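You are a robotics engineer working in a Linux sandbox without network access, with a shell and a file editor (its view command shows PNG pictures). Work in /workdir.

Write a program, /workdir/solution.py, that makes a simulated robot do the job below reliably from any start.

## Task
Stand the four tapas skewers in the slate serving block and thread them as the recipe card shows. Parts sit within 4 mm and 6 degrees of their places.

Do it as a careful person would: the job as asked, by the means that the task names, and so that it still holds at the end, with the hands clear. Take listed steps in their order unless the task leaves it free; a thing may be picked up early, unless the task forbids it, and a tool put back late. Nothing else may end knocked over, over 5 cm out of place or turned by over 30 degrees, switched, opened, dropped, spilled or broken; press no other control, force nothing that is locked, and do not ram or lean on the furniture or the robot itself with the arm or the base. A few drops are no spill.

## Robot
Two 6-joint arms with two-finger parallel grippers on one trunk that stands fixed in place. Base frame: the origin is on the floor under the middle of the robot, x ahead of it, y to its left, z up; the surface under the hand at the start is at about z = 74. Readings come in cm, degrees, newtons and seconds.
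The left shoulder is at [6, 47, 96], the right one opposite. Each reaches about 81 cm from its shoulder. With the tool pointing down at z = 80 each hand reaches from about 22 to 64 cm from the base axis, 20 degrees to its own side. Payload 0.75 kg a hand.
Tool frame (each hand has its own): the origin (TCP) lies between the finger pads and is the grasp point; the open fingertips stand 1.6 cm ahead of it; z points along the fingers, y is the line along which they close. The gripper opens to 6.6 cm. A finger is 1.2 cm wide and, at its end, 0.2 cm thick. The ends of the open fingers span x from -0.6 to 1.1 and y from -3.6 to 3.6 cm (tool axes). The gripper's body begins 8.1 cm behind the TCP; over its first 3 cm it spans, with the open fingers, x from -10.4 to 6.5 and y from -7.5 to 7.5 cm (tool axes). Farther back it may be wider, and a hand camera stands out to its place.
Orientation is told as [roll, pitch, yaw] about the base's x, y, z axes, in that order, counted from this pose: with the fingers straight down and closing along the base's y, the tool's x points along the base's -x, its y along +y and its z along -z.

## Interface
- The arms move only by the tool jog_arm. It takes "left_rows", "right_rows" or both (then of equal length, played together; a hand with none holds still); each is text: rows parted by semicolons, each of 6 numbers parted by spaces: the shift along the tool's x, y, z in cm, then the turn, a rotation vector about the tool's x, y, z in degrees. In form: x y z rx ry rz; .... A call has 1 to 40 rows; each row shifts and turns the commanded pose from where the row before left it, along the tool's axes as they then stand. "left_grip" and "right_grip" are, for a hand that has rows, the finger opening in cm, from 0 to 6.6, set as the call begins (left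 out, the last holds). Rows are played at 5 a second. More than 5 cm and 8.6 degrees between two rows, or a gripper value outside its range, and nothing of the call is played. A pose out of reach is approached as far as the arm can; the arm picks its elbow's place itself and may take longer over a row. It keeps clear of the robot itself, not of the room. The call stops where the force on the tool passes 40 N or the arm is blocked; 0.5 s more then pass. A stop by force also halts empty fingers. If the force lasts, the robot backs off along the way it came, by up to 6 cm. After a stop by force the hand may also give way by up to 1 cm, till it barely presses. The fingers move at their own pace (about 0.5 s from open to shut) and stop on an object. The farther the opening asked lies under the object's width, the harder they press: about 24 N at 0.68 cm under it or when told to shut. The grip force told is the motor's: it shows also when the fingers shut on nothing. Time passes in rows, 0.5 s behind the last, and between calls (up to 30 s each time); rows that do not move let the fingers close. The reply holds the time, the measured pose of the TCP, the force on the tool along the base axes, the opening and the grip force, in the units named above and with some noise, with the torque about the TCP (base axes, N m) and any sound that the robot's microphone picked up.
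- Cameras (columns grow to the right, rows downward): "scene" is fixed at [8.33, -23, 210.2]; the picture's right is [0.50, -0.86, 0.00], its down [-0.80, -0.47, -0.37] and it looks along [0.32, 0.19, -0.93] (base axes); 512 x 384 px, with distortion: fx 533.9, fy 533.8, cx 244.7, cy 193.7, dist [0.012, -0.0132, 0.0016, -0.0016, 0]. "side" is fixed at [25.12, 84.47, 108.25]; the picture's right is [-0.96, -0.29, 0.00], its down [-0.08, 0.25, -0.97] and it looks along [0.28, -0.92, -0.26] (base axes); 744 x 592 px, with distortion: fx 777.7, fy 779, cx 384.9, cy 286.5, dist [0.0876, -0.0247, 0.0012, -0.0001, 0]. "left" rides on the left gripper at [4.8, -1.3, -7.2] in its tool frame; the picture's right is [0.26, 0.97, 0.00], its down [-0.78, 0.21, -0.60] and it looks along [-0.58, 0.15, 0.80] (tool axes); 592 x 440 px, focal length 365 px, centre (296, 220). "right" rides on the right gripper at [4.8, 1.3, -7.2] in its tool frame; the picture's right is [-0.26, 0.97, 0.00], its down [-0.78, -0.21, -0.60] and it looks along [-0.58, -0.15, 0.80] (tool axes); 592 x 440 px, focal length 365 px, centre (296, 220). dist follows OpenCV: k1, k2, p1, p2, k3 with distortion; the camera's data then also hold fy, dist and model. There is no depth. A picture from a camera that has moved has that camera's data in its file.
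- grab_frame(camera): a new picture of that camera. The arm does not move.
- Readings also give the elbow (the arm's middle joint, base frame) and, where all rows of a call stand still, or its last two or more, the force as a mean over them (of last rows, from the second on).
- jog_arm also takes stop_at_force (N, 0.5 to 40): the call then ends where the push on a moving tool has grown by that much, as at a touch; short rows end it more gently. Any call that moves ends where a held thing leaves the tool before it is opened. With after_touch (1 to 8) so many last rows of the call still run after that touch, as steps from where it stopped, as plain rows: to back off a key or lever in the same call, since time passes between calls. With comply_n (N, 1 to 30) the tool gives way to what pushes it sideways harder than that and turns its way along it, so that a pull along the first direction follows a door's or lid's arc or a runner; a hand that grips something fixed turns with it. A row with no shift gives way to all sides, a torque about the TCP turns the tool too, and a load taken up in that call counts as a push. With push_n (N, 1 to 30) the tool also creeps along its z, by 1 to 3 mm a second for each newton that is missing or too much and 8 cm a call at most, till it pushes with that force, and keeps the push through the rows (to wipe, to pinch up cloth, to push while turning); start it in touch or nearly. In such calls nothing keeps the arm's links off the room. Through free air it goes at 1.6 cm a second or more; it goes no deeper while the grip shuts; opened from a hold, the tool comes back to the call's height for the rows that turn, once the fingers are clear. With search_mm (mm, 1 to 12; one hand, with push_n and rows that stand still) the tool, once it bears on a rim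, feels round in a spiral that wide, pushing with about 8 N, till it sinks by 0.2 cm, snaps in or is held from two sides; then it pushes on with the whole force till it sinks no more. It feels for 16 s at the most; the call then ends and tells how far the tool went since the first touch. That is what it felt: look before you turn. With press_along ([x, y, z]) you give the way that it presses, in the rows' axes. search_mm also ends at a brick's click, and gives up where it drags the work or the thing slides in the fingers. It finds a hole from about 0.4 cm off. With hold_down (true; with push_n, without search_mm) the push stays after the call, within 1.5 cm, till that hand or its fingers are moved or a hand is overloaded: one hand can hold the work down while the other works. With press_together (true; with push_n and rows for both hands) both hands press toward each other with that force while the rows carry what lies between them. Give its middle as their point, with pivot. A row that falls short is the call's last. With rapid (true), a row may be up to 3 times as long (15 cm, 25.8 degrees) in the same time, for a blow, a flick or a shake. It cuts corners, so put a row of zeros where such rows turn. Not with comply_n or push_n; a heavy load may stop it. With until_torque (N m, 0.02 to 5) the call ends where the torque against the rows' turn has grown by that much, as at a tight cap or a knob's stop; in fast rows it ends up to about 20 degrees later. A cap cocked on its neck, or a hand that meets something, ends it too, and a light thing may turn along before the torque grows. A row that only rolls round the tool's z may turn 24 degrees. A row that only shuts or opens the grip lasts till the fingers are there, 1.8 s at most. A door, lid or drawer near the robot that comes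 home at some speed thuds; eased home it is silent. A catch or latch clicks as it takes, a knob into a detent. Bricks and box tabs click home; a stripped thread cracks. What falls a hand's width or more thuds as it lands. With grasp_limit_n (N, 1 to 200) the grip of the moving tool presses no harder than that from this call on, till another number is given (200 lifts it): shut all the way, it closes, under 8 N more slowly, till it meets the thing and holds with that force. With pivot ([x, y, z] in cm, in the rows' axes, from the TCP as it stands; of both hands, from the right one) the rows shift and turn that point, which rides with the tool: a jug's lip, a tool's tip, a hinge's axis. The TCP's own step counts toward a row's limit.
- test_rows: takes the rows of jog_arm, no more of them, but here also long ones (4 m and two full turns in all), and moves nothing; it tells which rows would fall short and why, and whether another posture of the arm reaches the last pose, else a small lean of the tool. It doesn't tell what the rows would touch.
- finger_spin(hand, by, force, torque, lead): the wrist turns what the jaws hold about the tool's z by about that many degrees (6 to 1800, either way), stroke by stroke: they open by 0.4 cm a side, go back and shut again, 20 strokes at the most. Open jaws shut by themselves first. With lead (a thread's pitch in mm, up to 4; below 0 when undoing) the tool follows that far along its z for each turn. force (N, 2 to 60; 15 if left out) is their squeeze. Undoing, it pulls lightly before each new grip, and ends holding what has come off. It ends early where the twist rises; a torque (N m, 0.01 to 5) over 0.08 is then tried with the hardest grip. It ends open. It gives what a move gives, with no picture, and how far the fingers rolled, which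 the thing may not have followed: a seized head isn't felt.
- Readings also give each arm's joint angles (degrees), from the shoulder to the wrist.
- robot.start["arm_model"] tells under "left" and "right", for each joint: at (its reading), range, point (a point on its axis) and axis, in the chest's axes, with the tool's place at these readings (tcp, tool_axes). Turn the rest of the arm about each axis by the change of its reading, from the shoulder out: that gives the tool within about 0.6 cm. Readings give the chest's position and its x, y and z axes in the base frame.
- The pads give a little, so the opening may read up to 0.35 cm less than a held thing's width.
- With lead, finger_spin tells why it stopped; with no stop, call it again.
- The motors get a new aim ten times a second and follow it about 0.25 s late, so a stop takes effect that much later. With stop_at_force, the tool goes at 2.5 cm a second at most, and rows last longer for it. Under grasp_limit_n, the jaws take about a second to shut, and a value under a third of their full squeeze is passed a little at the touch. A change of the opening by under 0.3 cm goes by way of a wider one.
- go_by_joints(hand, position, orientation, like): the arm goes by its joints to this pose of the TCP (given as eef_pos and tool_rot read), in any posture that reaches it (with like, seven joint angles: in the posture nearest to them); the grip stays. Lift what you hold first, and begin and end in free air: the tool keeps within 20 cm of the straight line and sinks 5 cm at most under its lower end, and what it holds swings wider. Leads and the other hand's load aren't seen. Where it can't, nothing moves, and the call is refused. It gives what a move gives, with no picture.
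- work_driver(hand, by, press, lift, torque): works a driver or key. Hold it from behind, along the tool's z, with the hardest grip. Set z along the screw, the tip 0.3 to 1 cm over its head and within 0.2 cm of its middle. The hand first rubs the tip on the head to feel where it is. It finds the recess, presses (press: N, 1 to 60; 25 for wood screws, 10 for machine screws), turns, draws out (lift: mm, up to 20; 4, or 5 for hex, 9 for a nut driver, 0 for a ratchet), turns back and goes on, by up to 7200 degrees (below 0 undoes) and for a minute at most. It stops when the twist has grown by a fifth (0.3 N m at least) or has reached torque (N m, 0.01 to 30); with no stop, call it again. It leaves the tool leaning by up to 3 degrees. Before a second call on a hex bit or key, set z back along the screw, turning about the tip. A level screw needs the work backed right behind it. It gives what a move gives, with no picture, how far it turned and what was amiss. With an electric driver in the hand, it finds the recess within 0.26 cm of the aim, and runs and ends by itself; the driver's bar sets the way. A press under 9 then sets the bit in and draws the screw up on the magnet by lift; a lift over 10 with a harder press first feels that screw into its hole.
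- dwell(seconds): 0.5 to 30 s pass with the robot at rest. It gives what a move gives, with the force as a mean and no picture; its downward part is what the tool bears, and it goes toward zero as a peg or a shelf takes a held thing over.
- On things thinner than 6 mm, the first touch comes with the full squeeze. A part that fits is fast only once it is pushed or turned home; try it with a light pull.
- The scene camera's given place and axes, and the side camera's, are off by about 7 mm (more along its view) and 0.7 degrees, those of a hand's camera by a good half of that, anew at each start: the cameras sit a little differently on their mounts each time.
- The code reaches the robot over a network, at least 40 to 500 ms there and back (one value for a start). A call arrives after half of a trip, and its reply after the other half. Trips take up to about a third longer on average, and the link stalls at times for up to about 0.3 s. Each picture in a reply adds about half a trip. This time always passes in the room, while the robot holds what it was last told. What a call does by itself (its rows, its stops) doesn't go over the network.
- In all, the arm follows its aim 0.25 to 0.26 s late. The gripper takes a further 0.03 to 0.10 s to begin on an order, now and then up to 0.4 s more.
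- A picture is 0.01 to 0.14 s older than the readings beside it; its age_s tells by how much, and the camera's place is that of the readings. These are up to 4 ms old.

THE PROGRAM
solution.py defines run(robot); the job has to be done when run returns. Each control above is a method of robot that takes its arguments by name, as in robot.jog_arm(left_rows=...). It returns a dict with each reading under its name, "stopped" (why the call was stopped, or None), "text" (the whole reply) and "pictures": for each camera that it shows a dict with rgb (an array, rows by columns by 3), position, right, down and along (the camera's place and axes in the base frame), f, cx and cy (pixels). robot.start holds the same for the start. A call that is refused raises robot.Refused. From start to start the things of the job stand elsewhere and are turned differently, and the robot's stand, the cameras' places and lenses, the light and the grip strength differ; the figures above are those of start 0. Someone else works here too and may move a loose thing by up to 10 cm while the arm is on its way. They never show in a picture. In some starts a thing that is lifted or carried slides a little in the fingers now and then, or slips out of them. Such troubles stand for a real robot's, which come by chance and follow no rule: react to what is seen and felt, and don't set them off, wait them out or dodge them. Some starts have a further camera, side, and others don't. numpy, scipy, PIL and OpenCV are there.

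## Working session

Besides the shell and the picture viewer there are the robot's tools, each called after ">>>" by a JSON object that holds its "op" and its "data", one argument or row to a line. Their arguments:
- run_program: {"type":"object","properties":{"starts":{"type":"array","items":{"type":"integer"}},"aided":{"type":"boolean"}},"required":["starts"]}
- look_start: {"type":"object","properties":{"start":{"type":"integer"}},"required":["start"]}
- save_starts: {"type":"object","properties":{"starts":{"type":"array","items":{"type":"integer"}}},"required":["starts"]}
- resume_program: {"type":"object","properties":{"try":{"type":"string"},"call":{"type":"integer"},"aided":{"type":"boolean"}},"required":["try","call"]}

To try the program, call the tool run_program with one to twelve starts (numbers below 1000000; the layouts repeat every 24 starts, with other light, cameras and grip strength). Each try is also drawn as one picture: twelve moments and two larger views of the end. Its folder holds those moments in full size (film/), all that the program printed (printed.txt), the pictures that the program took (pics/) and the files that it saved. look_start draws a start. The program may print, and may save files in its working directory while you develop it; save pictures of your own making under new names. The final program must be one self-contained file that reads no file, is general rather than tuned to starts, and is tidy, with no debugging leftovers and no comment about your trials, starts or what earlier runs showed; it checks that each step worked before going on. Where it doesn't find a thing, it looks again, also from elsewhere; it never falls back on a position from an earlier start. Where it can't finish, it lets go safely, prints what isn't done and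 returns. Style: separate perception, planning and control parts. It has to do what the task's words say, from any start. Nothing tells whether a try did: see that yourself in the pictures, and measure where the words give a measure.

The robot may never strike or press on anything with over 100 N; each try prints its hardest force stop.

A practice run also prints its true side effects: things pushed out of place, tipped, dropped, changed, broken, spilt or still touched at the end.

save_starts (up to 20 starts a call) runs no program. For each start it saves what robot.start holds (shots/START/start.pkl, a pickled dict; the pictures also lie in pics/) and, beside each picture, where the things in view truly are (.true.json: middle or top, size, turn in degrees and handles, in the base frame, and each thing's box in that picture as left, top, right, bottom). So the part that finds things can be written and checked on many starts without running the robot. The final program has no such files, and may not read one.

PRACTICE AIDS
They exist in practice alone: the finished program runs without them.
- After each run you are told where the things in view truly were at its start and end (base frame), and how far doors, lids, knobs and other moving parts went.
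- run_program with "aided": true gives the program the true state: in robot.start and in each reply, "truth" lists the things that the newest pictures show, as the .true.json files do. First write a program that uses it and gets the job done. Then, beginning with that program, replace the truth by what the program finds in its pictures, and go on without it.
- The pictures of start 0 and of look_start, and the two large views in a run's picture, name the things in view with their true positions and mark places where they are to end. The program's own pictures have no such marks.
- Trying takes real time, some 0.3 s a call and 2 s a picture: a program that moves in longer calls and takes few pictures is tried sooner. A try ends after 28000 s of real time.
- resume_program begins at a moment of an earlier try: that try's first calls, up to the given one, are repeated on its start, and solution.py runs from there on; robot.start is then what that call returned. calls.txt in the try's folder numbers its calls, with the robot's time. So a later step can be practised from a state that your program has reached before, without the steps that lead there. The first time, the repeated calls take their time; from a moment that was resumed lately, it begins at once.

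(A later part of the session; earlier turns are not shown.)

```bash
cd /workdir; sed -n 168,205p src/60_job.py; cat src/10_geometry.py src/20_models.py
```

```text
    """One move of one thing by one arm."""

    def __init__(self, workplace, move):
        self.workplace, self.table, self.arm = workplace, workplace.table, workplace.arms[move.hand]
        self.thing, self.pick, self.berth, self.way = move.thing, move.pick, move.berth, move.way

    def fetch(self):
        """Goes to the thing, closes in on it by sight, grips it and lifts it."""
        workplace, arm, thing, pick = self.workplace, self.arm, self.thing, self.pick
        hover, planned = backed(pick.tool, BACK_OFF), copy.copy(thing)
        views = workplace.come_looking(arm, hover, skin_points(thing), Room(self.table.things()), 1, pick.opening)
        views.append(workplace.look(arm))
        self.recognise(views, planned)
        arm.way_out = hover
        for distance in (3.0, 0.3):
            arm.glide(backed(following(pick.tool, planned, thing), distance), 0.8, free=distance > 1.0)
            views.append(workplace.look(arm))
            self.track(views)
        arm.glide(following(pick.tool, planned, thing), 0.3, free=False)
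        arm.grip()
        arm.load = Thing(thing.name, inverse(arm.tool) @ thing.pose)
        self.table.take(thing)
        if not arm.holds_load():
            raise Setback(f"the fingers did not get hold of the {thing.name}")
        arm.way_out = shifted(arm.tool, 3.5 * UP)
        arm.glide(arm.way_out, 0.7)
        self.check_grip()

    def recognise(self, views, planned):
        """Makes sure that the thing is there, and lies as the pick was planned for."""
        thing = self.thing
        found = self.table.follow(thing, views, self.table.around(thing))
        if found.merit < LIKELY:
            raise Setback(f"the {thing.name} is not where it was")
        thing.pose = found.thing.pose
        if (gap(thing.pose, planned.pose)[0] > 1.0 or abs(tilt_of(thing.pose) - tilt_of(planned.pose)) > np.radians(14)
                or is_lying(thing) != is_lying(planned)
                or is_lying(thing) and abs(thing.pose[:3, 2] @ planned.pose[:3, 2]) < np.cos(np.radians(20))):
import copy
import itertools
from collections import Counter, namedtuple

import cv2
import numpy as np
from scipy.spatial import ConvexHull, KDTree
from scipy.spatial.transform import Rotation

# =============================================================================
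# Geometry: rigid frames (4 x 4 matrices; cm and radians) and the arm's linkage
# =============================================================================

UP = np.array([0.0, 0.0, 1.0])
HANDS = ("left", "right")
TOOL_DOWN = np.diag([-1.0, 1.0, -1.0])
SHOULDER = {"left": np.array([6.0, 47.0, 96.0]), "right": np.array([6.0, -47.0, 96.0])}
UPPER_ARM = np.array([5.955, 0.0, 30.0])
FOREARM = 30.0
HAND_LENGTH = 19.974
LINK_TO_TOOL = np.array([[0.0, 0.0, 1.0], [0.0, 1.0, 0.0], [-1.0, 0.0, 0.0]])


def unit(v):
    v = np.asarray(v, float)
    return v / np.maximum(np.linalg.norm(v, axis=-1, keepdims=True), 1e-12)


def excess(value, scale):
    return (np.maximum(value, 0.0) / scale) ** 2


def about(axis, angle):
    """Rotation matrices about coordinate axis 0, 1 or 2."""
    angle = np.asarray(angle, float)
    i, j = (axis + 1) % 3, (axis + 2) % 3
    matrix = np.zeros(angle.shape + (3, 3))
    matrix[..., axis, axis] = 1.0
    matrix[..., i, i] = matrix[..., j, j] = np.cos(angle)
    matrix[..., j, i] = np.sin(angle)
    matrix[..., i, j] = -np.sin(angle)
    return matrix


def turn(vector):
    return Rotation.from_rotvec(vector).as_matrix()


def turn_vector(matrix):
    return Rotation.from_matrix(matrix).as_rotvec()


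def turn_between(a, b):
    """The smallest rotation that takes direction a to direction b."""
    axis = np.cross(a, b)
    return turn(unit(axis) * np.arctan2(np.linalg.norm(axis), np.dot(a, b)))


def frame(position=(0.0, 0.0, 0.0), rotation=np.eye(3)):
    position, rotation = np.asarray(position, float), np.asarray(rotation, float)
    pose = np.zeros(np.broadcast_shapes(position.shape[:-1], rotation.shape[:-2]) + (4, 4))
    pose[..., :3, :3], pose[..., :3, 3], pose[..., 3, 3] = rotation, position, 1.0
    return pose


def place(pose):
    return pose[..., :3, 3]


def axes(pose):
    return pose[..., :3, :3]


def inverse(pose):
    back = np.swapaxes(axes(pose), -1, -2)
    return frame(-(back @ place(pose)[..., None])[..., 0], back)


def carry(pose, points):
    """Points given in a frame (or in each of several), expressed outside it."""
    return points @ np.swapaxes(axes(pose), -1, -2) + place(pose)[..., None, :]


def shifted(pose, offset):
    return frame(place(pose) + offset, axes(pose))


def nudge(twist):
    """The frame for a small turn (first three numbers) and shift (last three)."""
    return frame(twist[..., 3:], turn(twist[..., :3]))


def twist_of(pose):
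    return np.concatenate([turn_vector(axes(pose)), place(pose)], axis=-1)


def between(start, end, fractions):
    """Poses on the straight way from start to end."""
    fractions = np.asarray(fractions, float)[:, None]
    swing = turn_vector(axes(end) @ axes(start).T)
    return frame(place(start) + fractions * (place(end) - place(start)), turn(fractions * swing) @ axes(start))


def gap(a, b):
    """Distance and angle between two poses."""
    return np.linalg.norm(place(a) - place(b)), np.linalg.norm(turn_vector(axes(a).T @ axes(b)))


def heading_of(vector):
    return np.arctan2(vector[..., 1], vector[..., 0])


def tilt_of(pose):
    """Angle between a frame's z axis and the vertical, whichever end is up."""
    return np.arccos(np.clip(np.abs(pose[..., 2, 2]), 0.0, 1.0))


def leaning(heading, lean, bank):
    """Tool axes with the fingers leaning from straight down toward a heading, and banked to one side."""
    return about(2, heading) @ about(0, bank) @ about(1, -lean) @ TOOL_DOWN


def pose_from_reading(position, angles):
    return frame(position, Rotation.from_euler("xyz", angles, degrees=True).as_matrix() @ TOOL_DOWN)


def reading_angles(pose):
    return Rotation.from_matrix(axes(pose) @ TOOL_DOWN).as_euler("xyz", degrees=True)


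def linkage(hand, joints):
    """Elbow, wrist, the forearm's axes and the tool's pose for given joint angles."""
    upper = about(2, joints[..., 0]) @ about(1, joints[..., 1])
    elbow = SHOULDER[hand] + upper @ UPPER_ARM
    fore = upper @ about(1, joints[..., 2])
    wrist = elbow + FOREARM * fore[..., 0]
    last = fore @ about(0, joints[..., 3]) @ about(1, joints[..., 4]) @ about(0, joints[..., 5])
    return elbow, wrist, fore, frame(wrist + HAND_LENGTH * last[..., 0], last @ LINK_TO_TOOL)


def forward(hand, joints):
    return linkage(hand, joints)[3]


def wrist_offset(hand, pose):
    return place(pose) - HAND_LENGTH * pose[..., :3, 2] - SHOULDER[hand]


def backward(hand, pose):
    """Joint angles (elbow up) for a tool pose; the arm is stretched where it is out of reach."""
    wrist = wrist_offset(hand, pose)
    span, upper = np.linalg.norm(wrist, axis=-1), np.linalg.norm(UPPER_ARM)
    waist = heading_of(wrist)
    rise = np.arcsin(wrist[..., 2] / span)
    at_shoulder = np.arccos(np.clip((upper**2 + span**2 - FOREARM**2) / (2 * upper * span), -1, 1))
    at_wrist = np.arccos(np.clip((FOREARM**2 + span**2 - upper**2) / (2 * FOREARM * span), -1, 1))
    shoulder = np.arctan2(UPPER_ARM[2], UPPER_ARM[0]) - rise - at_shoulder
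    droop = at_wrist - rise
    rest = np.swapaxes(about(2, waist) @ about(1, droop), -1, -2) @ axes(pose) @ LINK_TO_TOOL.T
    return np.stack([waist, shoulder, droop - shoulder, np.arctan2(rest[..., 1, 0], -rest[..., 2, 0]),
                     np.arccos(np.clip(rest[..., 0, 0], -1, 1)), np.arctan2(rest[..., 0, 1], rest[..., 0, 2])], -1)


def gravity_load(hand, joints):
    """The weight's torque on each joint, as a share of what it is with the arm stretched."""
    elbow, wrist, fore, tool = linkage(hand, joints)
    across = fore[..., 1]
    wrist_across = (fore @ about(0, joints[..., 3]))[..., 1]
    hand_mass = wrist + 0.45 * (place(tool) - wrist)
    fore_mass = 0.5 * (elbow + wrist)

    def torque(axis, pivot, mass_place):
        return np.sum(np.cross(mass_place - pivot, -UP) * axis, -1)

    base = SHOULDER[hand]
    load = np.zeros(joints.shape)
    load[..., 1] = (0.4 * torque(across, base, elbow) + 0.75 * torque(across, base, fore_mass)
                    + torque(across, base, hand_mass)) / 115.0
    load[..., 2] = (0.75 * torque(across, elbow, fore_mass) + torque(across, elbow, hand_mass)) / 50.0
    load[..., 3] = torque(fore[..., 0], wrist, hand_mass) / 9.0
    load[..., 4] = torque(wrist_across, wrist, hand_mass) / 9.0
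    return load


class Convex:
    """A convex body given by its corners."""

    def __init__(self, corners):
        self.corners = np.asarray(corners, float)
        planes = np.unique(ConvexHull(self.corners).equations.round(5), axis=0)
        self.normals, self.offsets = planes[:, :3], planes[:, 3]

    def distance(self, points):
        """A lower bound on the distance from the body; negative inside."""
        heights = self.normals @ points.reshape(-1, 3).T + self.offsets[:, None]
        return heights.max(0).reshape(points.shape[:-1])

    def cuts(self, eye, points, margin=0.0):
        """Whether the sight lines from an eye to points pass through the body."""
        start = eye @ self.normals.T + self.offsets - margin
        slope = (points - eye) @ self.normals.T
        slope = np.where(np.abs(slope) < 1e-9, 1e-9, slope)
        crossing = -start / slope
        enters = np.where(slope < 0, crossing, 0.0).max(-1)
        leaves = np.where(slope > 0, crossing, 1.0).min(-1)
        return enters < leaves


def box_corners(x, y, z):
    return np.array(list(itertools.product(x, y, z)), float)




# =============================================================================
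# Models: the recipe, the things on the table and the gripper
# =============================================================================

TABLE = 74.0
# The card's steps 2 to 5: one layer after another, each from the leftmost hole to the rightmost.
RECIPE = (("skewer", "skewer", "skewer", "skewer"),
          ("chorizo", "gherkin", "chorizo", "gherkin"),
          ("manchego", "onion", "manchego", "onion"),
          ("olive", "tomato", "olive", "tomato"))
PIECES = ("chorizo", "gherkin", "manchego", "onion", "olive", "tomato")
SLABS = ("card", "block", "rack", "board")
BLOCK_HOLES = (-9.0, -3.0, 3.0, 9.0)
RACK_HOLES = (-6.3, -2.1, 2.1, 6.3)
# Heights on a skewer count from the middle of its collar.
PEG_END, PEG_MIDDLE, COLLAR_TOP, SKEWER_TIP = -3.0, -2.1, 1.0, 9.2
COLLAR_IN_BLOCK, COLLAR_IN_RACK = 4.4, 3.8
BORE, POINT_LENGTH = 0.39, 1.7


def ring(radius, height=0.0, count=32):
    angles = np.arange(count) * 2 * np.pi / count
    return np.stack([radius * np.cos(angles), radius * np.sin(angles), np.full(count, height)], -1)


def square(half, height, rounding):
    """Corners of a square with rounded corners."""
    quarter = ring(rounding, height, 16)[:5] + [half - rounding, half - rounding, 0.0]
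    return np.concatenate([quarter @ about(2, k * np.pi / 2).T for k in range(4)])


def turned(profile, count=32):
    return np.concatenate([ring(radius, height, count) for radius, height in profile])


def spread(starts, ends, spacing):
    """Evenly spaced points on line segments, and the segment that each lies on."""
    counts = np.maximum(1, np.round(np.linalg.norm(ends - starts, axis=1) / spacing)).astype(int)
    owner = np.repeat(np.arange(len(starts)), counts)
    fraction = (np.arange(len(owner)) - np.repeat(np.cumsum(counts) - counts, counts) + 0.5) / counts[owner]
    return starts[owner] + fraction[:, None] * (ends - starts)[owner], owner


def mesh_edges(corners):
    """The edges of a convex body: their two ends and the normals of the faces on either side."""
    hull = ConvexHull(corners)
    face, slot = np.nonzero(hull.neighbors > np.arange(len(hull.simplices))[:, None])
    first, second = hull.equations[face, :3], hull.equations[hull.neighbors[face, slot], :3]
    bent = np.sum(first * second, 1) < 0.9999
    starts, ends = corners[hull.simplices[face, (slot + 1) % 3]], corners[hull.simplices[face, (slot + 2) % 3]]
    return starts[bent], ends[bent], first[bent], second[bent]


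class Shape:
    """A kind of thing: its convex parts, and points on the edges that can show in a picture.

    Marks are closed lines on a face (a bore's rim, a brass ring), each with that face's normal.
    """

    def __init__(self, name, parts, marks=(), spacing=0.12, creased=False):
        self.name, self.spacing = name, spacing
        self.parts = [Convex(corners) for corners in parts]
        self.corners = np.concatenate(parts)
        self.half = np.abs(self.corners).max(0)
        self.extent = np.linalg.norm(self.corners, axis=1).max()
        lines = [mesh_edges(corners) for corners in parts]
        lines += [(loop, np.roll(loop, -1, 0)) + (np.tile(normal, (len(loop), 1)),) * 2 for loop, normal in marks]
        starts, ends, first, second = (np.concatenate(column) for column in zip(*lines))
        source = np.repeat(np.arange(len(lines)), [len(line[0]) for line in lines])
        self.points, owner = spread(starts, ends, spacing)
        self.tangents, self.first, self.second = unit(ends - starts)[owner], first[owner], second[owner]
        self.part = source[owner]
        self.marked = self.part >= len(parts)
        self.sharp = self.marked | (creased & (self.part == 0) & (np.sum(self.first * self.second, 1) < 0.7))
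        self.skin = self.points[np.unique(np.round(self.points / 0.7), axis=0, return_index=True)[1]]
        self.beads = np.array([[0.0, 0.0, 0.0, self.extent]] if len(parts) == 1 else
                              [[0.0, 0.0, height, 0.7] for height in np.arange(PEG_END + 0.5, SKEWER_TIP)])


def bored(name, corners, rim):
    """A piece of food with a bore along its z axis."""
    top = corners[:, 2].max()
    return Shape(name, [corners], [(rim + top * UP, UP), (rim[::-1] - top * UP, -UP)])


def barrel(name, *profile):
    """A round piece, given by radii and heights from its middle to either end."""
    return bored(name, turned(sorted({(radius, side * height) for radius, height in profile for side in (-1, 1)})), ring(BORE))


def slab(name, length, width, height, marks=()):
    corners = box_corners((-length / 2, length / 2), (-width / 2, width / 2), (0.0, height))
    return Shape(name, [corners], marks, spacing=0.4, creased=True)


COLLAR = turned([(0.64, -0.96), (0.69, -0.91), (0.69, 0.91), (0.64, 0.96)])
PEG = turned([(0.31, PEG_END), (0.405, PEG_END + 0.15), (0.405, -0.96)], 16)
SHAPES = {shape.name: shape for shape in (
    barrel("chorizo", (1.5, 0.53), (1.42, 0.65)),
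    barrel("gherkin", (1.2, 0.78), (1.11, 0.9)),
    barrel("onion", (1.1, 0.0), (1.075, 0.33), (1.005, 0.62), (0.895, 0.83), (0.715, 0.95)),
    barrel("tomato", (1.4, 0.0), (1.35, 0.42), (1.25, 0.78), (1.1, 1.04), (0.89, 1.2)),
    barrel("olive", (1.0, 0.0), (0.985, 0.42), (0.925, 0.78), (0.845, 1.04), (0.67, 1.2)),
    bored("manchego", np.concatenate([square(half, side * height, half - 0.735) for side in (-1, 1)
                                      for half, height in ((1.035, 0.89), (0.945, 1.0))]), square(BORE, 0.0, 0.08)),
    Shape("skewer", [COLLAR, PEG, turned([(0.15, COLLAR_TOP), (0.15, SKEWER_TIP - 0.7), (0.02, SKEWER_TIP)], 16)]),
    Shape("handle", [COLLAR, PEG]),
    Shape("point", [turned([(0.15, -0.3), (0.15, 1.0), (0.02, POINT_LENGTH)], 16)]),
    slab("block", 26.0, 8.0, 3.4, [(ring(0.77, 3.4) + [along, 0.0, 0.0], UP) for along in BLOCK_HOLES]),
    slab("rack", 16.8, 4.0, 2.3),
    slab("board", 19.0, 14.0, 1.2),
    Shape("card", [box_corners((0.0, 0.3), (-21.0, 21.0), (0.0, 29.7)) @ about(1, np.radians(30)).T],
          spacing=0.7, creased=True))}


class Thing:
    """Something on the table or in a hand, where it is believed to be."""

    def __init__(self, name, pose):
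        self.name, self.shape, self.pose = name, SHAPES[name], pose
        self.put_aside, self.failed_picks = False, []

    def bodies(self):
        return [(part, self.pose) for part in self.shape.parts]


# The finger on the tool's +y side, with y counted from its pad at the tip.
FINGER = np.array([[0.8, 0.0, 1.66], [-0.17, 0.0, 1.66], [0.8, 0.22, 1.66], [-0.17, 0.22, 1.66],
                   [1.9, 0.55, -4.0], [-2.2, 0.55, -4.0], [1.9, 2.62, -4.0], [-2.2, 2.62, -4.0]])
FINGER_ROOT = np.concatenate([box_corners((-2.45, 2.45), (0.8, 2.6), (-8.1, -4.25)),
                              box_corners((-2.1, 2.1), (3.0,), (-8.1, -4.4))])
# Stretches of the finger's outline as its hand's camera sees it, and the way that is outward there.
FINGER_OUTLINE = (((0.603, -0.002, 1.658), (0.023, -0.006, 1.652), (0.0, -1.0, 1.0), 8),
                  ((-0.252, 0.014, 1.424), (-1.992, 0.495, -3.435), (0.0, -1.0, 0.0), 30),
                  ((0.845, 0.315, 1.427), (1.371, 1.407, -1.136), (1.0, 0.0, 0.3), 24))
FINGER_BODIES = (Convex(FINGER), Convex(FINGER_ROOT))
# The fingers' rail, the hand camera, the bracket opposite it and the wrist.
PALM = (Convex(box_corners((-3.0, 3.0), (-7.6, 7.6), (-10.7, -7.8))),
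        Convex([(x, y, z) for x, z in ((3.0, -8.5), (5.4, -6.8), (6.5, -8.1), (5.2, -9.2)) for y in (-2.4, 2.4)]),
        Convex(np.concatenate([box_corners((-10.5, -3.0), (-2.8, 2.8), (-13.5, -9.3)),
                               box_corners((-12.2,), (-2.8, 2.8), (-13.5, -11.0))])),
        Convex(box_corners((-4.5, 4.5), (-5.0, 5.0), (-23.0, -10.0))))
LIMB = Convex(box_corners((-4.0, 34.0), (-5.0, 5.0), (-5.0, 5.0)))
PEDESTAL = Convex(box_corners((-30.0, 17.7), (-80.0, 80.0), (0.0, 83.7)))
WIDEST = 6.6


def finger_frames(opening):
    """Where each finger is in the tool's frame; the second is the first one's mirror image."""
    return [frame((0.0, side * opening / 2, 0.0), np.diag([1.0, side, 1.0])) for side in (1.0, -1.0)]


def finger_bodies(tool, opening):
    return [(body, tool @ finger) for finger in finger_frames(opening) for body in FINGER_BODIES]


def arm_bodies(hand, joints, opening):
    elbow, _, fore, tool = linkage(hand, joints)
    upper = frame(SHOULDER[hand], turn_between(fore[:, 0], unit(elbow - SHOULDER[hand])) @ fore)
    return [(LIMB, upper), (LIMB, frame(elbow, fore))] + [(body, tool) for body in PALM] + finger_bodies(tool, opening)
```

```bash
cd /workdir; cat src/40_room.py src/42_looks.py src/45_grasps.py
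```

```text
# =============================================================================
# Planning: reach, clearance and routes
# =============================================================================

LOWEST_JOINTS = np.radians([-130.0, -55.0, -70.0, -130.0, 10.0, -168.0])
HIGHEST_JOINTS = np.radians([130.0, 69.6, 78.0, 130.0, 122.0, 168.0])
MOBILITY = np.array([1.0, 0.002, 1.0, 0.05, 1.0, 0.0])
LONGEST_SPAN = 60.0
AMPLE = 2.5
PALM_POINTS = np.concatenate([body.corners for body in PALM])


def strain(calibration, tools):
    """A cost for each tool pose that grows toward the limits of the arm, and is infinite beyond them."""
    joints, span = calibration.joints_for(tools), calibration.span(tools)
    _, shoulder, _, forearm, pitch, roll = np.moveaxis(np.degrees(joints), -1, 0)
    cost = (excess(span - 56.0, 3.0) + excess(shoulder - 63.0, 4.0) + excess(32.0 - pitch, 12.0)
            + excess(pitch - 108.0, 10.0) + (forearm / 70.0) ** 2 + (roll / 170.0) ** 2)
    within = np.all((joints > LOWEST_JOINTS) & (joints < HIGHEST_JOINTS), -1) & (span < LONGEST_SPAN)
    return np.where(within, cost, np.inf)


def hand_distance(points, openings):
    """The distance of points, given in the tool's frame, from the hand."""
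    folded = points.copy()
    folded[:, 1] = np.abs(folded[:, 1]) - openings / 2
    return np.min([body.distance(folded) for body in FINGER_BODIES] + [body.distance(points) - 0.1 for body in PALM], 0)


class Room:
    """What a hand has to keep clear of: some things, and all that is below a floor."""

    def __init__(self, things, floor=TABLE):
        self.floor = floor
        self.skin = np.concatenate([carry(thing.pose, thing.shape.skin) for thing in things])
        self.tree = KDTree(self.skin)
        self.slabs = [(thing.shape.parts[0], inverse(thing.pose)) for thing in things if thing.name in SLABS]
        self.slabs.append((PEDESTAL, np.eye(4)))

    def above_slabs(self, points):
        return np.min([points[..., 2] - self.floor] + [body.distance(carry(back, points.reshape(-1, 3))).reshape(
            points.shape[:-1]) for body, back in self.slabs], 0)

    def clearance(self, hand, tools, opening, load=None):
        """The gap, up to an ample one, that each tool pose leaves; the load is a thing posed in the tool's frame."""
        openings = np.broadcast_to(opening, len(tools))
        finger = FINGER + np.multiply.outer(openings / 2, [0.0, 1.0, 0.0])[:, None]
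        fingers = np.concatenate([finger, finger * [1.0, -1.0, 1.0]], 1)
        tips = np.where(fingers[..., 2] > 0.0, 4.0, 1.0)
        gaps = np.minimum((self.above_slabs(carry(tools, fingers)) * tips).min(1),
                          self.above_slabs(carry(tools, PALM_POINTS)).min(1) - 0.1)
        for first in range(0, len(tools), 100):
            batch = slice(first, first + 100)
            gaps[batch] = np.minimum(gaps[batch], self.skin_gaps(hand, tools[batch], openings[batch]))
        if load is not None:
            beads = carry(tools @ load.pose, load.shape.beads[:, :3])
            near = self.tree.query(beads, distance_upper_bound=6.0)[0]
            gaps = np.minimum(gaps, (np.minimum(near, self.above_slabs(beads)) - load.shape.beads[:, 3]).min(1))
        return np.minimum(gaps, AMPLE)

    def skin_gaps(self, hand, tools, openings):
        gaps = np.full(len(tools), AMPLE)
        wrists = place(tools) - HAND_LENGTH * tools[:, :3, 2]
        middles = 0.5 * (wrists + place(tools))
        skin = self.skin[np.all((self.skin > middles.min(0) - 16.0) & (self.skin < middles.max(0) + 16.0), 1)]
        which, point = np.nonzero(np.sum(skin * skin, 1) - 2 * middles @ skin.T < 16.0**2 - np.sum(middles**2, 1)[:, None])
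        local = np.einsum("ni,nij->nj", skin[point] - place(tools)[which], axes(tools)[which])
        near = (local[:, 2] < 1.7 + AMPLE) & ((local[:, 2] < -6.8 + AMPLE) | (np.abs(local[:, 0]) < 2.7 + AMPLE))
        np.minimum.at(gaps, which[near], hand_distance(local[near], openings[which[near]]))
        tall = self.skin[self.skin[:, 2] > TABLE + 8.0][::3]
        if len(tall):
            forearms = linkage(hand, backward(hand, tools))[0] - wrists
            offsets = tall - wrists[:, None]
            along = np.clip(np.einsum("mni,mi->mn", offsets, forearms) / FOREARM**2, 0.0, 1.0)
            gaps = np.minimum(gaps, np.linalg.norm(offsets - along[..., None] * forearms[:, None], axis=2).min(1) - 4.5)
        return gaps


def raised(hand, tool, height):
    """A tool pose lifted to a height, and drawn toward the shoulder as far as that takes."""
    tool = shifted(tool, max(0.0, height - place(tool)[2]) * UP)
    wrist = wrist_offset(hand, tool)
    beyond = np.linalg.norm(wrist[:2]) - np.sqrt((LONGEST_SPAN - 1.5) ** 2 - wrist[2] ** 2)
    return shifted(tool, -max(0.0, beyond) * unit(wrist * [1.0, 1.0, 0.0]))


def straight(calibration, start, end, step):
    """Joint readings along the straight way between two tool poses, about a step apart."""
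    distance, angle = gap(start, end)
    count = int(np.ceil(max(distance, 30.0 * angle, 1e-3) / step))
    return calibration.joints_for(between(start, end, np.arange(1, count + 1) / count))


def swing(calibration, start, end, step):
    """Joint readings that change evenly between two tool poses."""
    first, last = calibration.joints_for(start), calibration.joints_for(end)
    count = int(np.ceil(max(gap(start, end)[0], 30.0 * np.abs(last - first).max(), 1e-3) / step))
    return np.linspace(first, last, count + 1)[1:]


def creeping(calibration, joints, point, target):
    """Joint readings near others that have a point of the tool at a target; the shoulder, which sticks most, stays."""
    for _ in range(2):
        probes = carry(calibration.tool(joints + 1e-4 * np.eye(7, 6, -1)), point[None])[:, 0]
        slopes = (probes[1:] - probes[0]) / 1e-4
        weighted = MOBILITY[:, None] * slopes
        joints = joints + weighted @ np.linalg.solve(slopes.T @ weighted, target - probes[0])
    return joints


def route(calibration, room, start, goal, opening, load=None):
    """Joint readings on a way to a goal that passes over whatever lies between; None if there is none."""
    hand, best = calibration.hand, (np.inf, None)
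    for height in (0.0, 83.0, 88.0, 93.0, 97.0, 102.0, 108.0):
        over = [raised(hand, tool, height) if place(tool)[2] < height else tool for tool in (start, goal)]
        joints = np.concatenate([straight(calibration, start, over[0], 1.0), swing(calibration, *over, 1.0),
                                 straight(calibration, over[1], goal, 1.0)])
        tools = calibration.tool(joints)
        gaps = room.clearance(hand, tools, opening, load)
        gone = np.linalg.norm(place(tools)[:, None] - [place(start), place(goal)], axis=2)
        lack = np.max(np.minimum(AMPLE - 0.3, np.min(0.8 * gaps[[0, -1]] + 0.1 * gone, 1)) - gaps)
        if np.all((joints > LOWEST_JOINTS - 0.05) & (joints < HIGHEST_JOINTS + 0.05)) and lack < best[0]:
            best = (lack, joints if gaps.min() >= min(0.0, gaps[0] - 0.1) else None)
        if best[0] <= 0.0:
            break
    return best[1]


# =============================================================================
# Planning: where to look from
# =============================================================================

def lookouts(calibration, room, random):
    """Random tool poses high over the table from which the hand's camera looks down."""
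    side = np.sign(SHOULDER[calibration.hand][1])
    joints = np.radians(random.uniform([-35, -25, -55, -45, 45, -160], [70, 55, 45, 45, 115, 160], (9000, 6)))
    tools = calibration.tool(joints * [-side, 1, 1, 1, 1, 1])
    x, y, z = place(tools).T
    tools = tools[(x > 24.0) & (x < 72.0) & (side * y > -14.0) & (side * y < 62.0) & (z > 93.0) & (z < 108.0)
                  & ((tools @ calibration.mount())[:, 2, 2] < -0.62) & (tools[:, 2, 2] < -0.6)]
    tools = tools[np.isfinite(strain(calibration, tools))]
    return tools[room.clearance(calibration.hand, shifted(tools, -2.0 * UP), WIDEST) >= AMPLE]


def prospects(calibration, tools, points, opening=WIDEST, load=None):
    """For each tool pose and point, how well the camera would see it: 0 if not at all, else its pixels to the cm."""
    lens, mount = calibration.lens, calibration.mount()
    local = carry(inverse(tools @ mount), points)
    seen = lens.within(lens.pixels(local), 15.0)
    for body, pose in finger_bodies(np.eye(4), opening) + (load.bodies() if load else []):
        camera = inverse(pose) @ mount
        seen[seen] = ~body.cuts(place(camera), carry(camera, local[seen]), 0.2)
    return seen * lens.focal[0] / np.linalg.norm(local, axis=-1)


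def in_order(calibration, tools, start):
    """Tool poses ordered so that each is near the one before."""
    joints, left, ordered = [calibration.joints_for(tool) for tool in tools], list(range(len(tools))), []
    while left:
        ordered.append(min(left, key=lambda index: np.abs((joints[index] - start) * [2, 2, 2, 1, 1, 1]).max()))
        start = joints[ordered[-1]]
        left.remove(ordered[-1])
    return [tools[index] for index in ordered]


def calibration_poses(calibration, room, block, random, count=8):
    """Tool poses that show the block from postures as unlike each other as can be."""
    tools = lookouts(calibration, room, random)
    seen = prospects(calibration, tools, carry(block.pose, block.shape.skin[::6]))
    merit = np.mean(np.minimum(seen, 11.0), 1)
    tools = tools[merit >= min(0.8 * merit.max(), np.sort(merit)[-5 * count])]
    joints = calibration.joints_for(tools) * [2.0, 2.0, 1.5, 1.5, 1.5, 0.8]
    chosen = [int(np.argmin(np.linalg.norm(joints - joints.mean(0), axis=1)))]
    while len(chosen) < count:
        chosen.append(int(np.linalg.norm(joints[:, None] - joints[chosen], axis=2).min(1).argmax()))
    return list(tools[chosen])


def worth(calibration, tools, points):
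    """From 0 to 1 for each tool pose and point: whether the camera would see it steeply and from near."""
    steep = unit(place(tools @ calibration.mount())[:, None] - points)[..., 2]
    return np.clip(prospects(calibration, tools, points) / 4.0 - 1.5, 0.0, 1.0) * np.clip(4.0 * steep - 2.0, 0.0, 1.0)


def covering_poses(calibrations, room, points, wanted, random):
    """For each hand, tool poses that between them show each point as often as is wanted."""
    options = {hand: lookouts(calibrations[hand], room, random) for hand in HANDS}
    worths = np.concatenate([worth(calibrations[hand], options[hand], points) for hand in HANDS])
    eyes = np.concatenate([place(options[hand] @ calibrations[hand].mount()) for hand in HANDS])
    options, chosen = [(hand, tool) for hand in HANDS for tool in options[hand]], {hand: [] for hand in HANDS}
    while True:
        gains = np.minimum(worths, wanted).sum(1)
        best = gains.argmax()
        if gains[best] < max(0.3, 0.025 * len(points)):
            return chosen
        chosen[options[best][0]].append(options[best][1])
        wanted = np.maximum(wanted - worths[best], 0.0)
        worths[np.linalg.norm(eyes - eyes[best], axis=1) < 8.0] = 0.0


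def vantage(calibration, room, tool, points, opening, load, apart_from, random):
    """A free tool pose near another that shows some points well, and from other sides than some eyes do."""
    offsets = random.uniform([-6.0, -6.0, 0.0], [6.0, 6.0, 7.0], (500, 3)) - 3.0 * tool[:3, 2] * [1.0, 1.0, 0.0]
    turns = random.normal(0.0, 0.16, (500, 3))
    tools = frame(place(tool) + offsets, turn(turns) @ axes(tool))
    merit = (np.minimum(prospects(calibration, tools, points, opening, load), 22.0).mean(1) / 4.0
             - 0.3 * strain(calibration, tools) - 0.08 * np.linalg.norm(offsets, axis=1) - np.linalg.norm(turns, axis=1))
    sights = unit(place(tools @ calibration.mount()) - points.mean(0))
    if len(apart_from):
        parallax = np.linalg.norm(sights[:, None] - unit(np.array(apart_from) - points.mean(0)), axis=2).min(1)
        merit += 6.0 * np.minimum(parallax, 0.45)
    best = np.argsort(-merit)[:min(80, np.isfinite(merit).sum())]
    if len(best):
        best = best[room.clearance(calibration.hand, tools[best], opening, load) > 1.6]
    return tools[best[0]] if len(best) else None


def spots_around(spot, radius):
    spots = GRID[::5, ::5][WORKTOP[::5, ::5]] + (TABLE + 1.0) * UP
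    return spots[np.linalg.norm((spots - spot)[:, :2], axis=1) < radius]


# =============================================================================
# Planning: grasps, and moves of one thing from where it is to where it belongs
# =============================================================================

BACK_OFF, RELEASE = 7.0, 0.9
PAD_MIDDLE, FINGERTIP = 0.3, 1.66
TIGHTEST = 0.05
ANY_TURN, QUARTER_TURNS = np.radians(np.arange(0.0, 360.0, 10.0)), np.radians(np.arange(0.0, 360.0, 90.0))

# A place for a thing: its pose there, the turns about its own axis that will do, how far above the pose
# the straight way in begins and the thing may be let go, what is around, and the block's hole if it is one.
Berth = namedtuple("Berth", "pose turns entry highest_release room hole")
# How to pick: how much wider than the thing the fingers open, how far past its middle they reach,
# the step between the poses that are tried and how far the hand banks, both in degrees.
Style = namedtuple("Style", "cost spare depth step banks")
PICK_STYLES = (Style(0.0, 1.6, 0.8, 5.0, (0.0,)),
               Style(2.0, 0.8, 0.4, 2.5, (-8.0, 0.0, 8.0)),
               Style(5.0, 0.6, 0.15, 1.25, (-15.0, -8.0, 0.0, 8.0, 15.0)))
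Pick = namedtuple("Pick", "cost tool grip opening")
Placing = namedtuple("Placing", "cost pose drop")
Move = namedtuple("Move", "cost thing hand pick berth way")


def backed(tools, distance):
    return tools @ frame(np.multiply.outer(distance, -UP))


def crowding(gaps):
    return np.where(gaps > TIGHTEST, 2.0 * excess(1.3 - gaps, 1.0), np.inf)


def hold_tools(thing, headings, leans, banks, deepest):
    """Tool poses that have a thing between the fingertips, which stay above its underside."""
    half = thing.shape.parts[0].corners.max(0)
    beneath = min(half[0], half[2]) - 0.25 - 0.5 * np.abs(np.sin(leans)) - (half[0] + 0.4) * np.abs(np.sin(banks))
    ahead = np.minimum(np.maximum(beneath / np.cos(leans), 0.35), deepest)
    grasp = np.stack([np.full(len(leans), PAD_MIDDLE), np.zeros(len(leans)), FINGERTIP - ahead], -1)
    tools = frame(place(thing.pose), leaning(headings, leans, banks)) @ frame(-grasp)
    return shifted(tools, np.multiply.outer(np.maximum(ahead * np.cos(leans) - beneath, 0.0), UP))


def picks_in_style(calibration, room, thing, style):
    """The best way to pick a thing up for each way that it can sit in the hand."""
    lying = is_lying(thing)
    square, askew = np.radians(np.arange(0.0, 360.0, 2 * style.step)), [0.0]
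    if thing.name == "manchego" or lying:
        square = own_heading(thing) + QUARTER_TURNS
        askew = np.radians(np.arange(-30.0, 30.1, 1.5 * style.step))
    square, askew, leans, banks = (grid.ravel() for grid in np.meshgrid(
        square, askew, np.radians(np.arange(-55.0, 55.1, style.step)), np.radians(style.banks)))
    tools = hold_tools(thing, square + askew, leans, banks, style.depth)
    grips = inverse(hold_tools(thing, square, leans, 0.0 * banks, style.depth)) @ thing.pose
    half = thing.shape.parts[0].corners.max(0)
    openings = style.spare + 2 * (half.max() if lying else half[0]) + 2.0 * np.abs(np.sin(askew))
    if thing.name == "manchego":
        openings += 2.0 * np.abs(np.sin(banks))
    cost = (style.cost + strain(calibration, tools) + (leans / 0.7) ** 2 + (askew / 0.2) ** 2 + (banks / 0.2) ** 2
            + 0.2 * strain(calibration, backed(tools, BACK_OFF)) + 0.2 * strain(calibration, shifted(tools, 2.0 * UP)))
    for failed in thing.failed_picks:
        cost += 3.0 * (np.sum(axes(tools) * axes(failed), (1, 2)) > 1.0 + 2.0 * np.cos(np.radians(25)))
    if thing.name == "skewer":
        cost[np.abs(grips[:, 1, 2]) > 0.3] = np.inf
    worst = np.zeros(len(cost))
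    for distance in (0.0, 1.0, 2.5, 4.5, BACK_OFF):
        left = np.isfinite(cost + worst)
        if left.any():
            worst[left] = np.maximum(worst[left], crowding(room.clearance(
                calibration.hand, backed(tools[left], distance), openings[left])))
    cost, best = cost + worst, {}
    for index in np.argsort(cost)[:np.isfinite(cost).sum()]:
        best.setdefault(tuple(np.round(grips[index, :3, 2] * 15.0) + 0.0), index)
    return [Pick(cost[index], tools[index], grips[index], openings[index]) for index in best.values()]


def picks(calibration, room, thing):
    """Ways to pick a thing up; the more cramped styles are tried where the others give no good way."""
    found = []
    for style in PICK_STYLES:
        if not any(pick.cost < style.cost + 3.0 for pick in found):
            found += picks_in_style(calibration, room, thing, style)
    return found


def following(tool, before, after):
    """A tool pose, planned for a thing as it seemed to lie before, for where it has been seen since."""
    swing = about(2, off_square(own_heading(after) - own_heading(before)))
    return frame(place(after.pose), swing) @ frame(-place(before.pose)) @ tool


def placings(calibration, name, grips, berth):
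    """The best way to bring a thing into a berth, or None, for each way that it sits in the hand."""
    hand, poses = calibration.hand, berth.pose @ frame(rotation=about(2, berth.turns))
    if name != "skewer":
        poses = np.concatenate([poses, poses @ frame(rotation=about(0, np.pi))])
    owner, poses = np.repeat(np.arange(len(grips)), len(poses)), np.tile(poses, (len(grips), 1, 1))
    tools = poses @ inverse(np.array(grips))[owner]
    sensible = (tools[:, 2, 2] < -np.cos(np.radians(68))) & (np.abs(tools[:, 2, 1]) < 0.35)
    owner, poses, tools = owner[sensible], poses[sensible], tools[sensible]
    opening = RELEASE + 2 * SHAPES[name].parts[0].corners[:, 0].max()
    worst, cost, drops = np.zeros(len(tools)), np.full(len(tools), np.inf), np.zeros(len(tools))
    for height in np.linspace(berth.entry, 0.0, int(berth.entry / 1.1) + 2):
        here = np.where(np.isfinite(worst), strain(calibration, shifted(tools, height * UP)), np.inf)
        left = np.isfinite(here)
        if left.any():
            here[left] += crowding(berth.room.clearance(hand, shifted(tools[left], height * UP), opening))
        worst = np.maximum(worst, here)
        if height <= berth.highest_release:
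            better = worst + 1.2 * height + 1.5 * (height > 0.0) < cost
            cost[better], drops[better] = (worst + 1.2 * height + 1.5 * (height > 0.0))[better], height
    cost += (np.arccos(np.minimum(-tools[:, 2, 2], 1.0)) / 0.7) ** 2
    best = [None] * len(grips)
    for index in np.argsort(cost)[:np.isfinite(cost).sum()]:
        best[owner[index]] = best[owner[index]] or Placing(cost[index], poses[index], drops[index])
    return best


def cost_of(option):
    return option.cost


def cheapest(options):
    return min((option for option in options if option is not None), key=cost_of, default=None)


def pick_options(calibrations, things, thing):
    """By hand, the ways to pick up one of some things."""
    room = Room(things)
    return {hand: picks(calibrations[hand], room, thing) for hand in HANDS if within_reach(hand, thing.pose)}


def within_reach(hand, pose):
    return np.linalg.norm((place(pose) - SHOULDER[hand])[:2]) < LONGEST_SPAN + HAND_LENGTH


def direct_move(calibrations, thing, options, berth):
    """The best move of a thing straight into a berth, by one of its picks; None if there is none."""
    moves = []
    for hand, choices in options.items():
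        if choices and within_reach(hand, berth.pose):
            ways = placings(calibrations[hand], thing.name, [pick.grip for pick in choices], berth)
            moves += [Move(pick.cost + way.cost, thing, hand, pick, berth, way)
                      for pick, way in zip(choices, ways) if way]
    return cheapest(moves)
```

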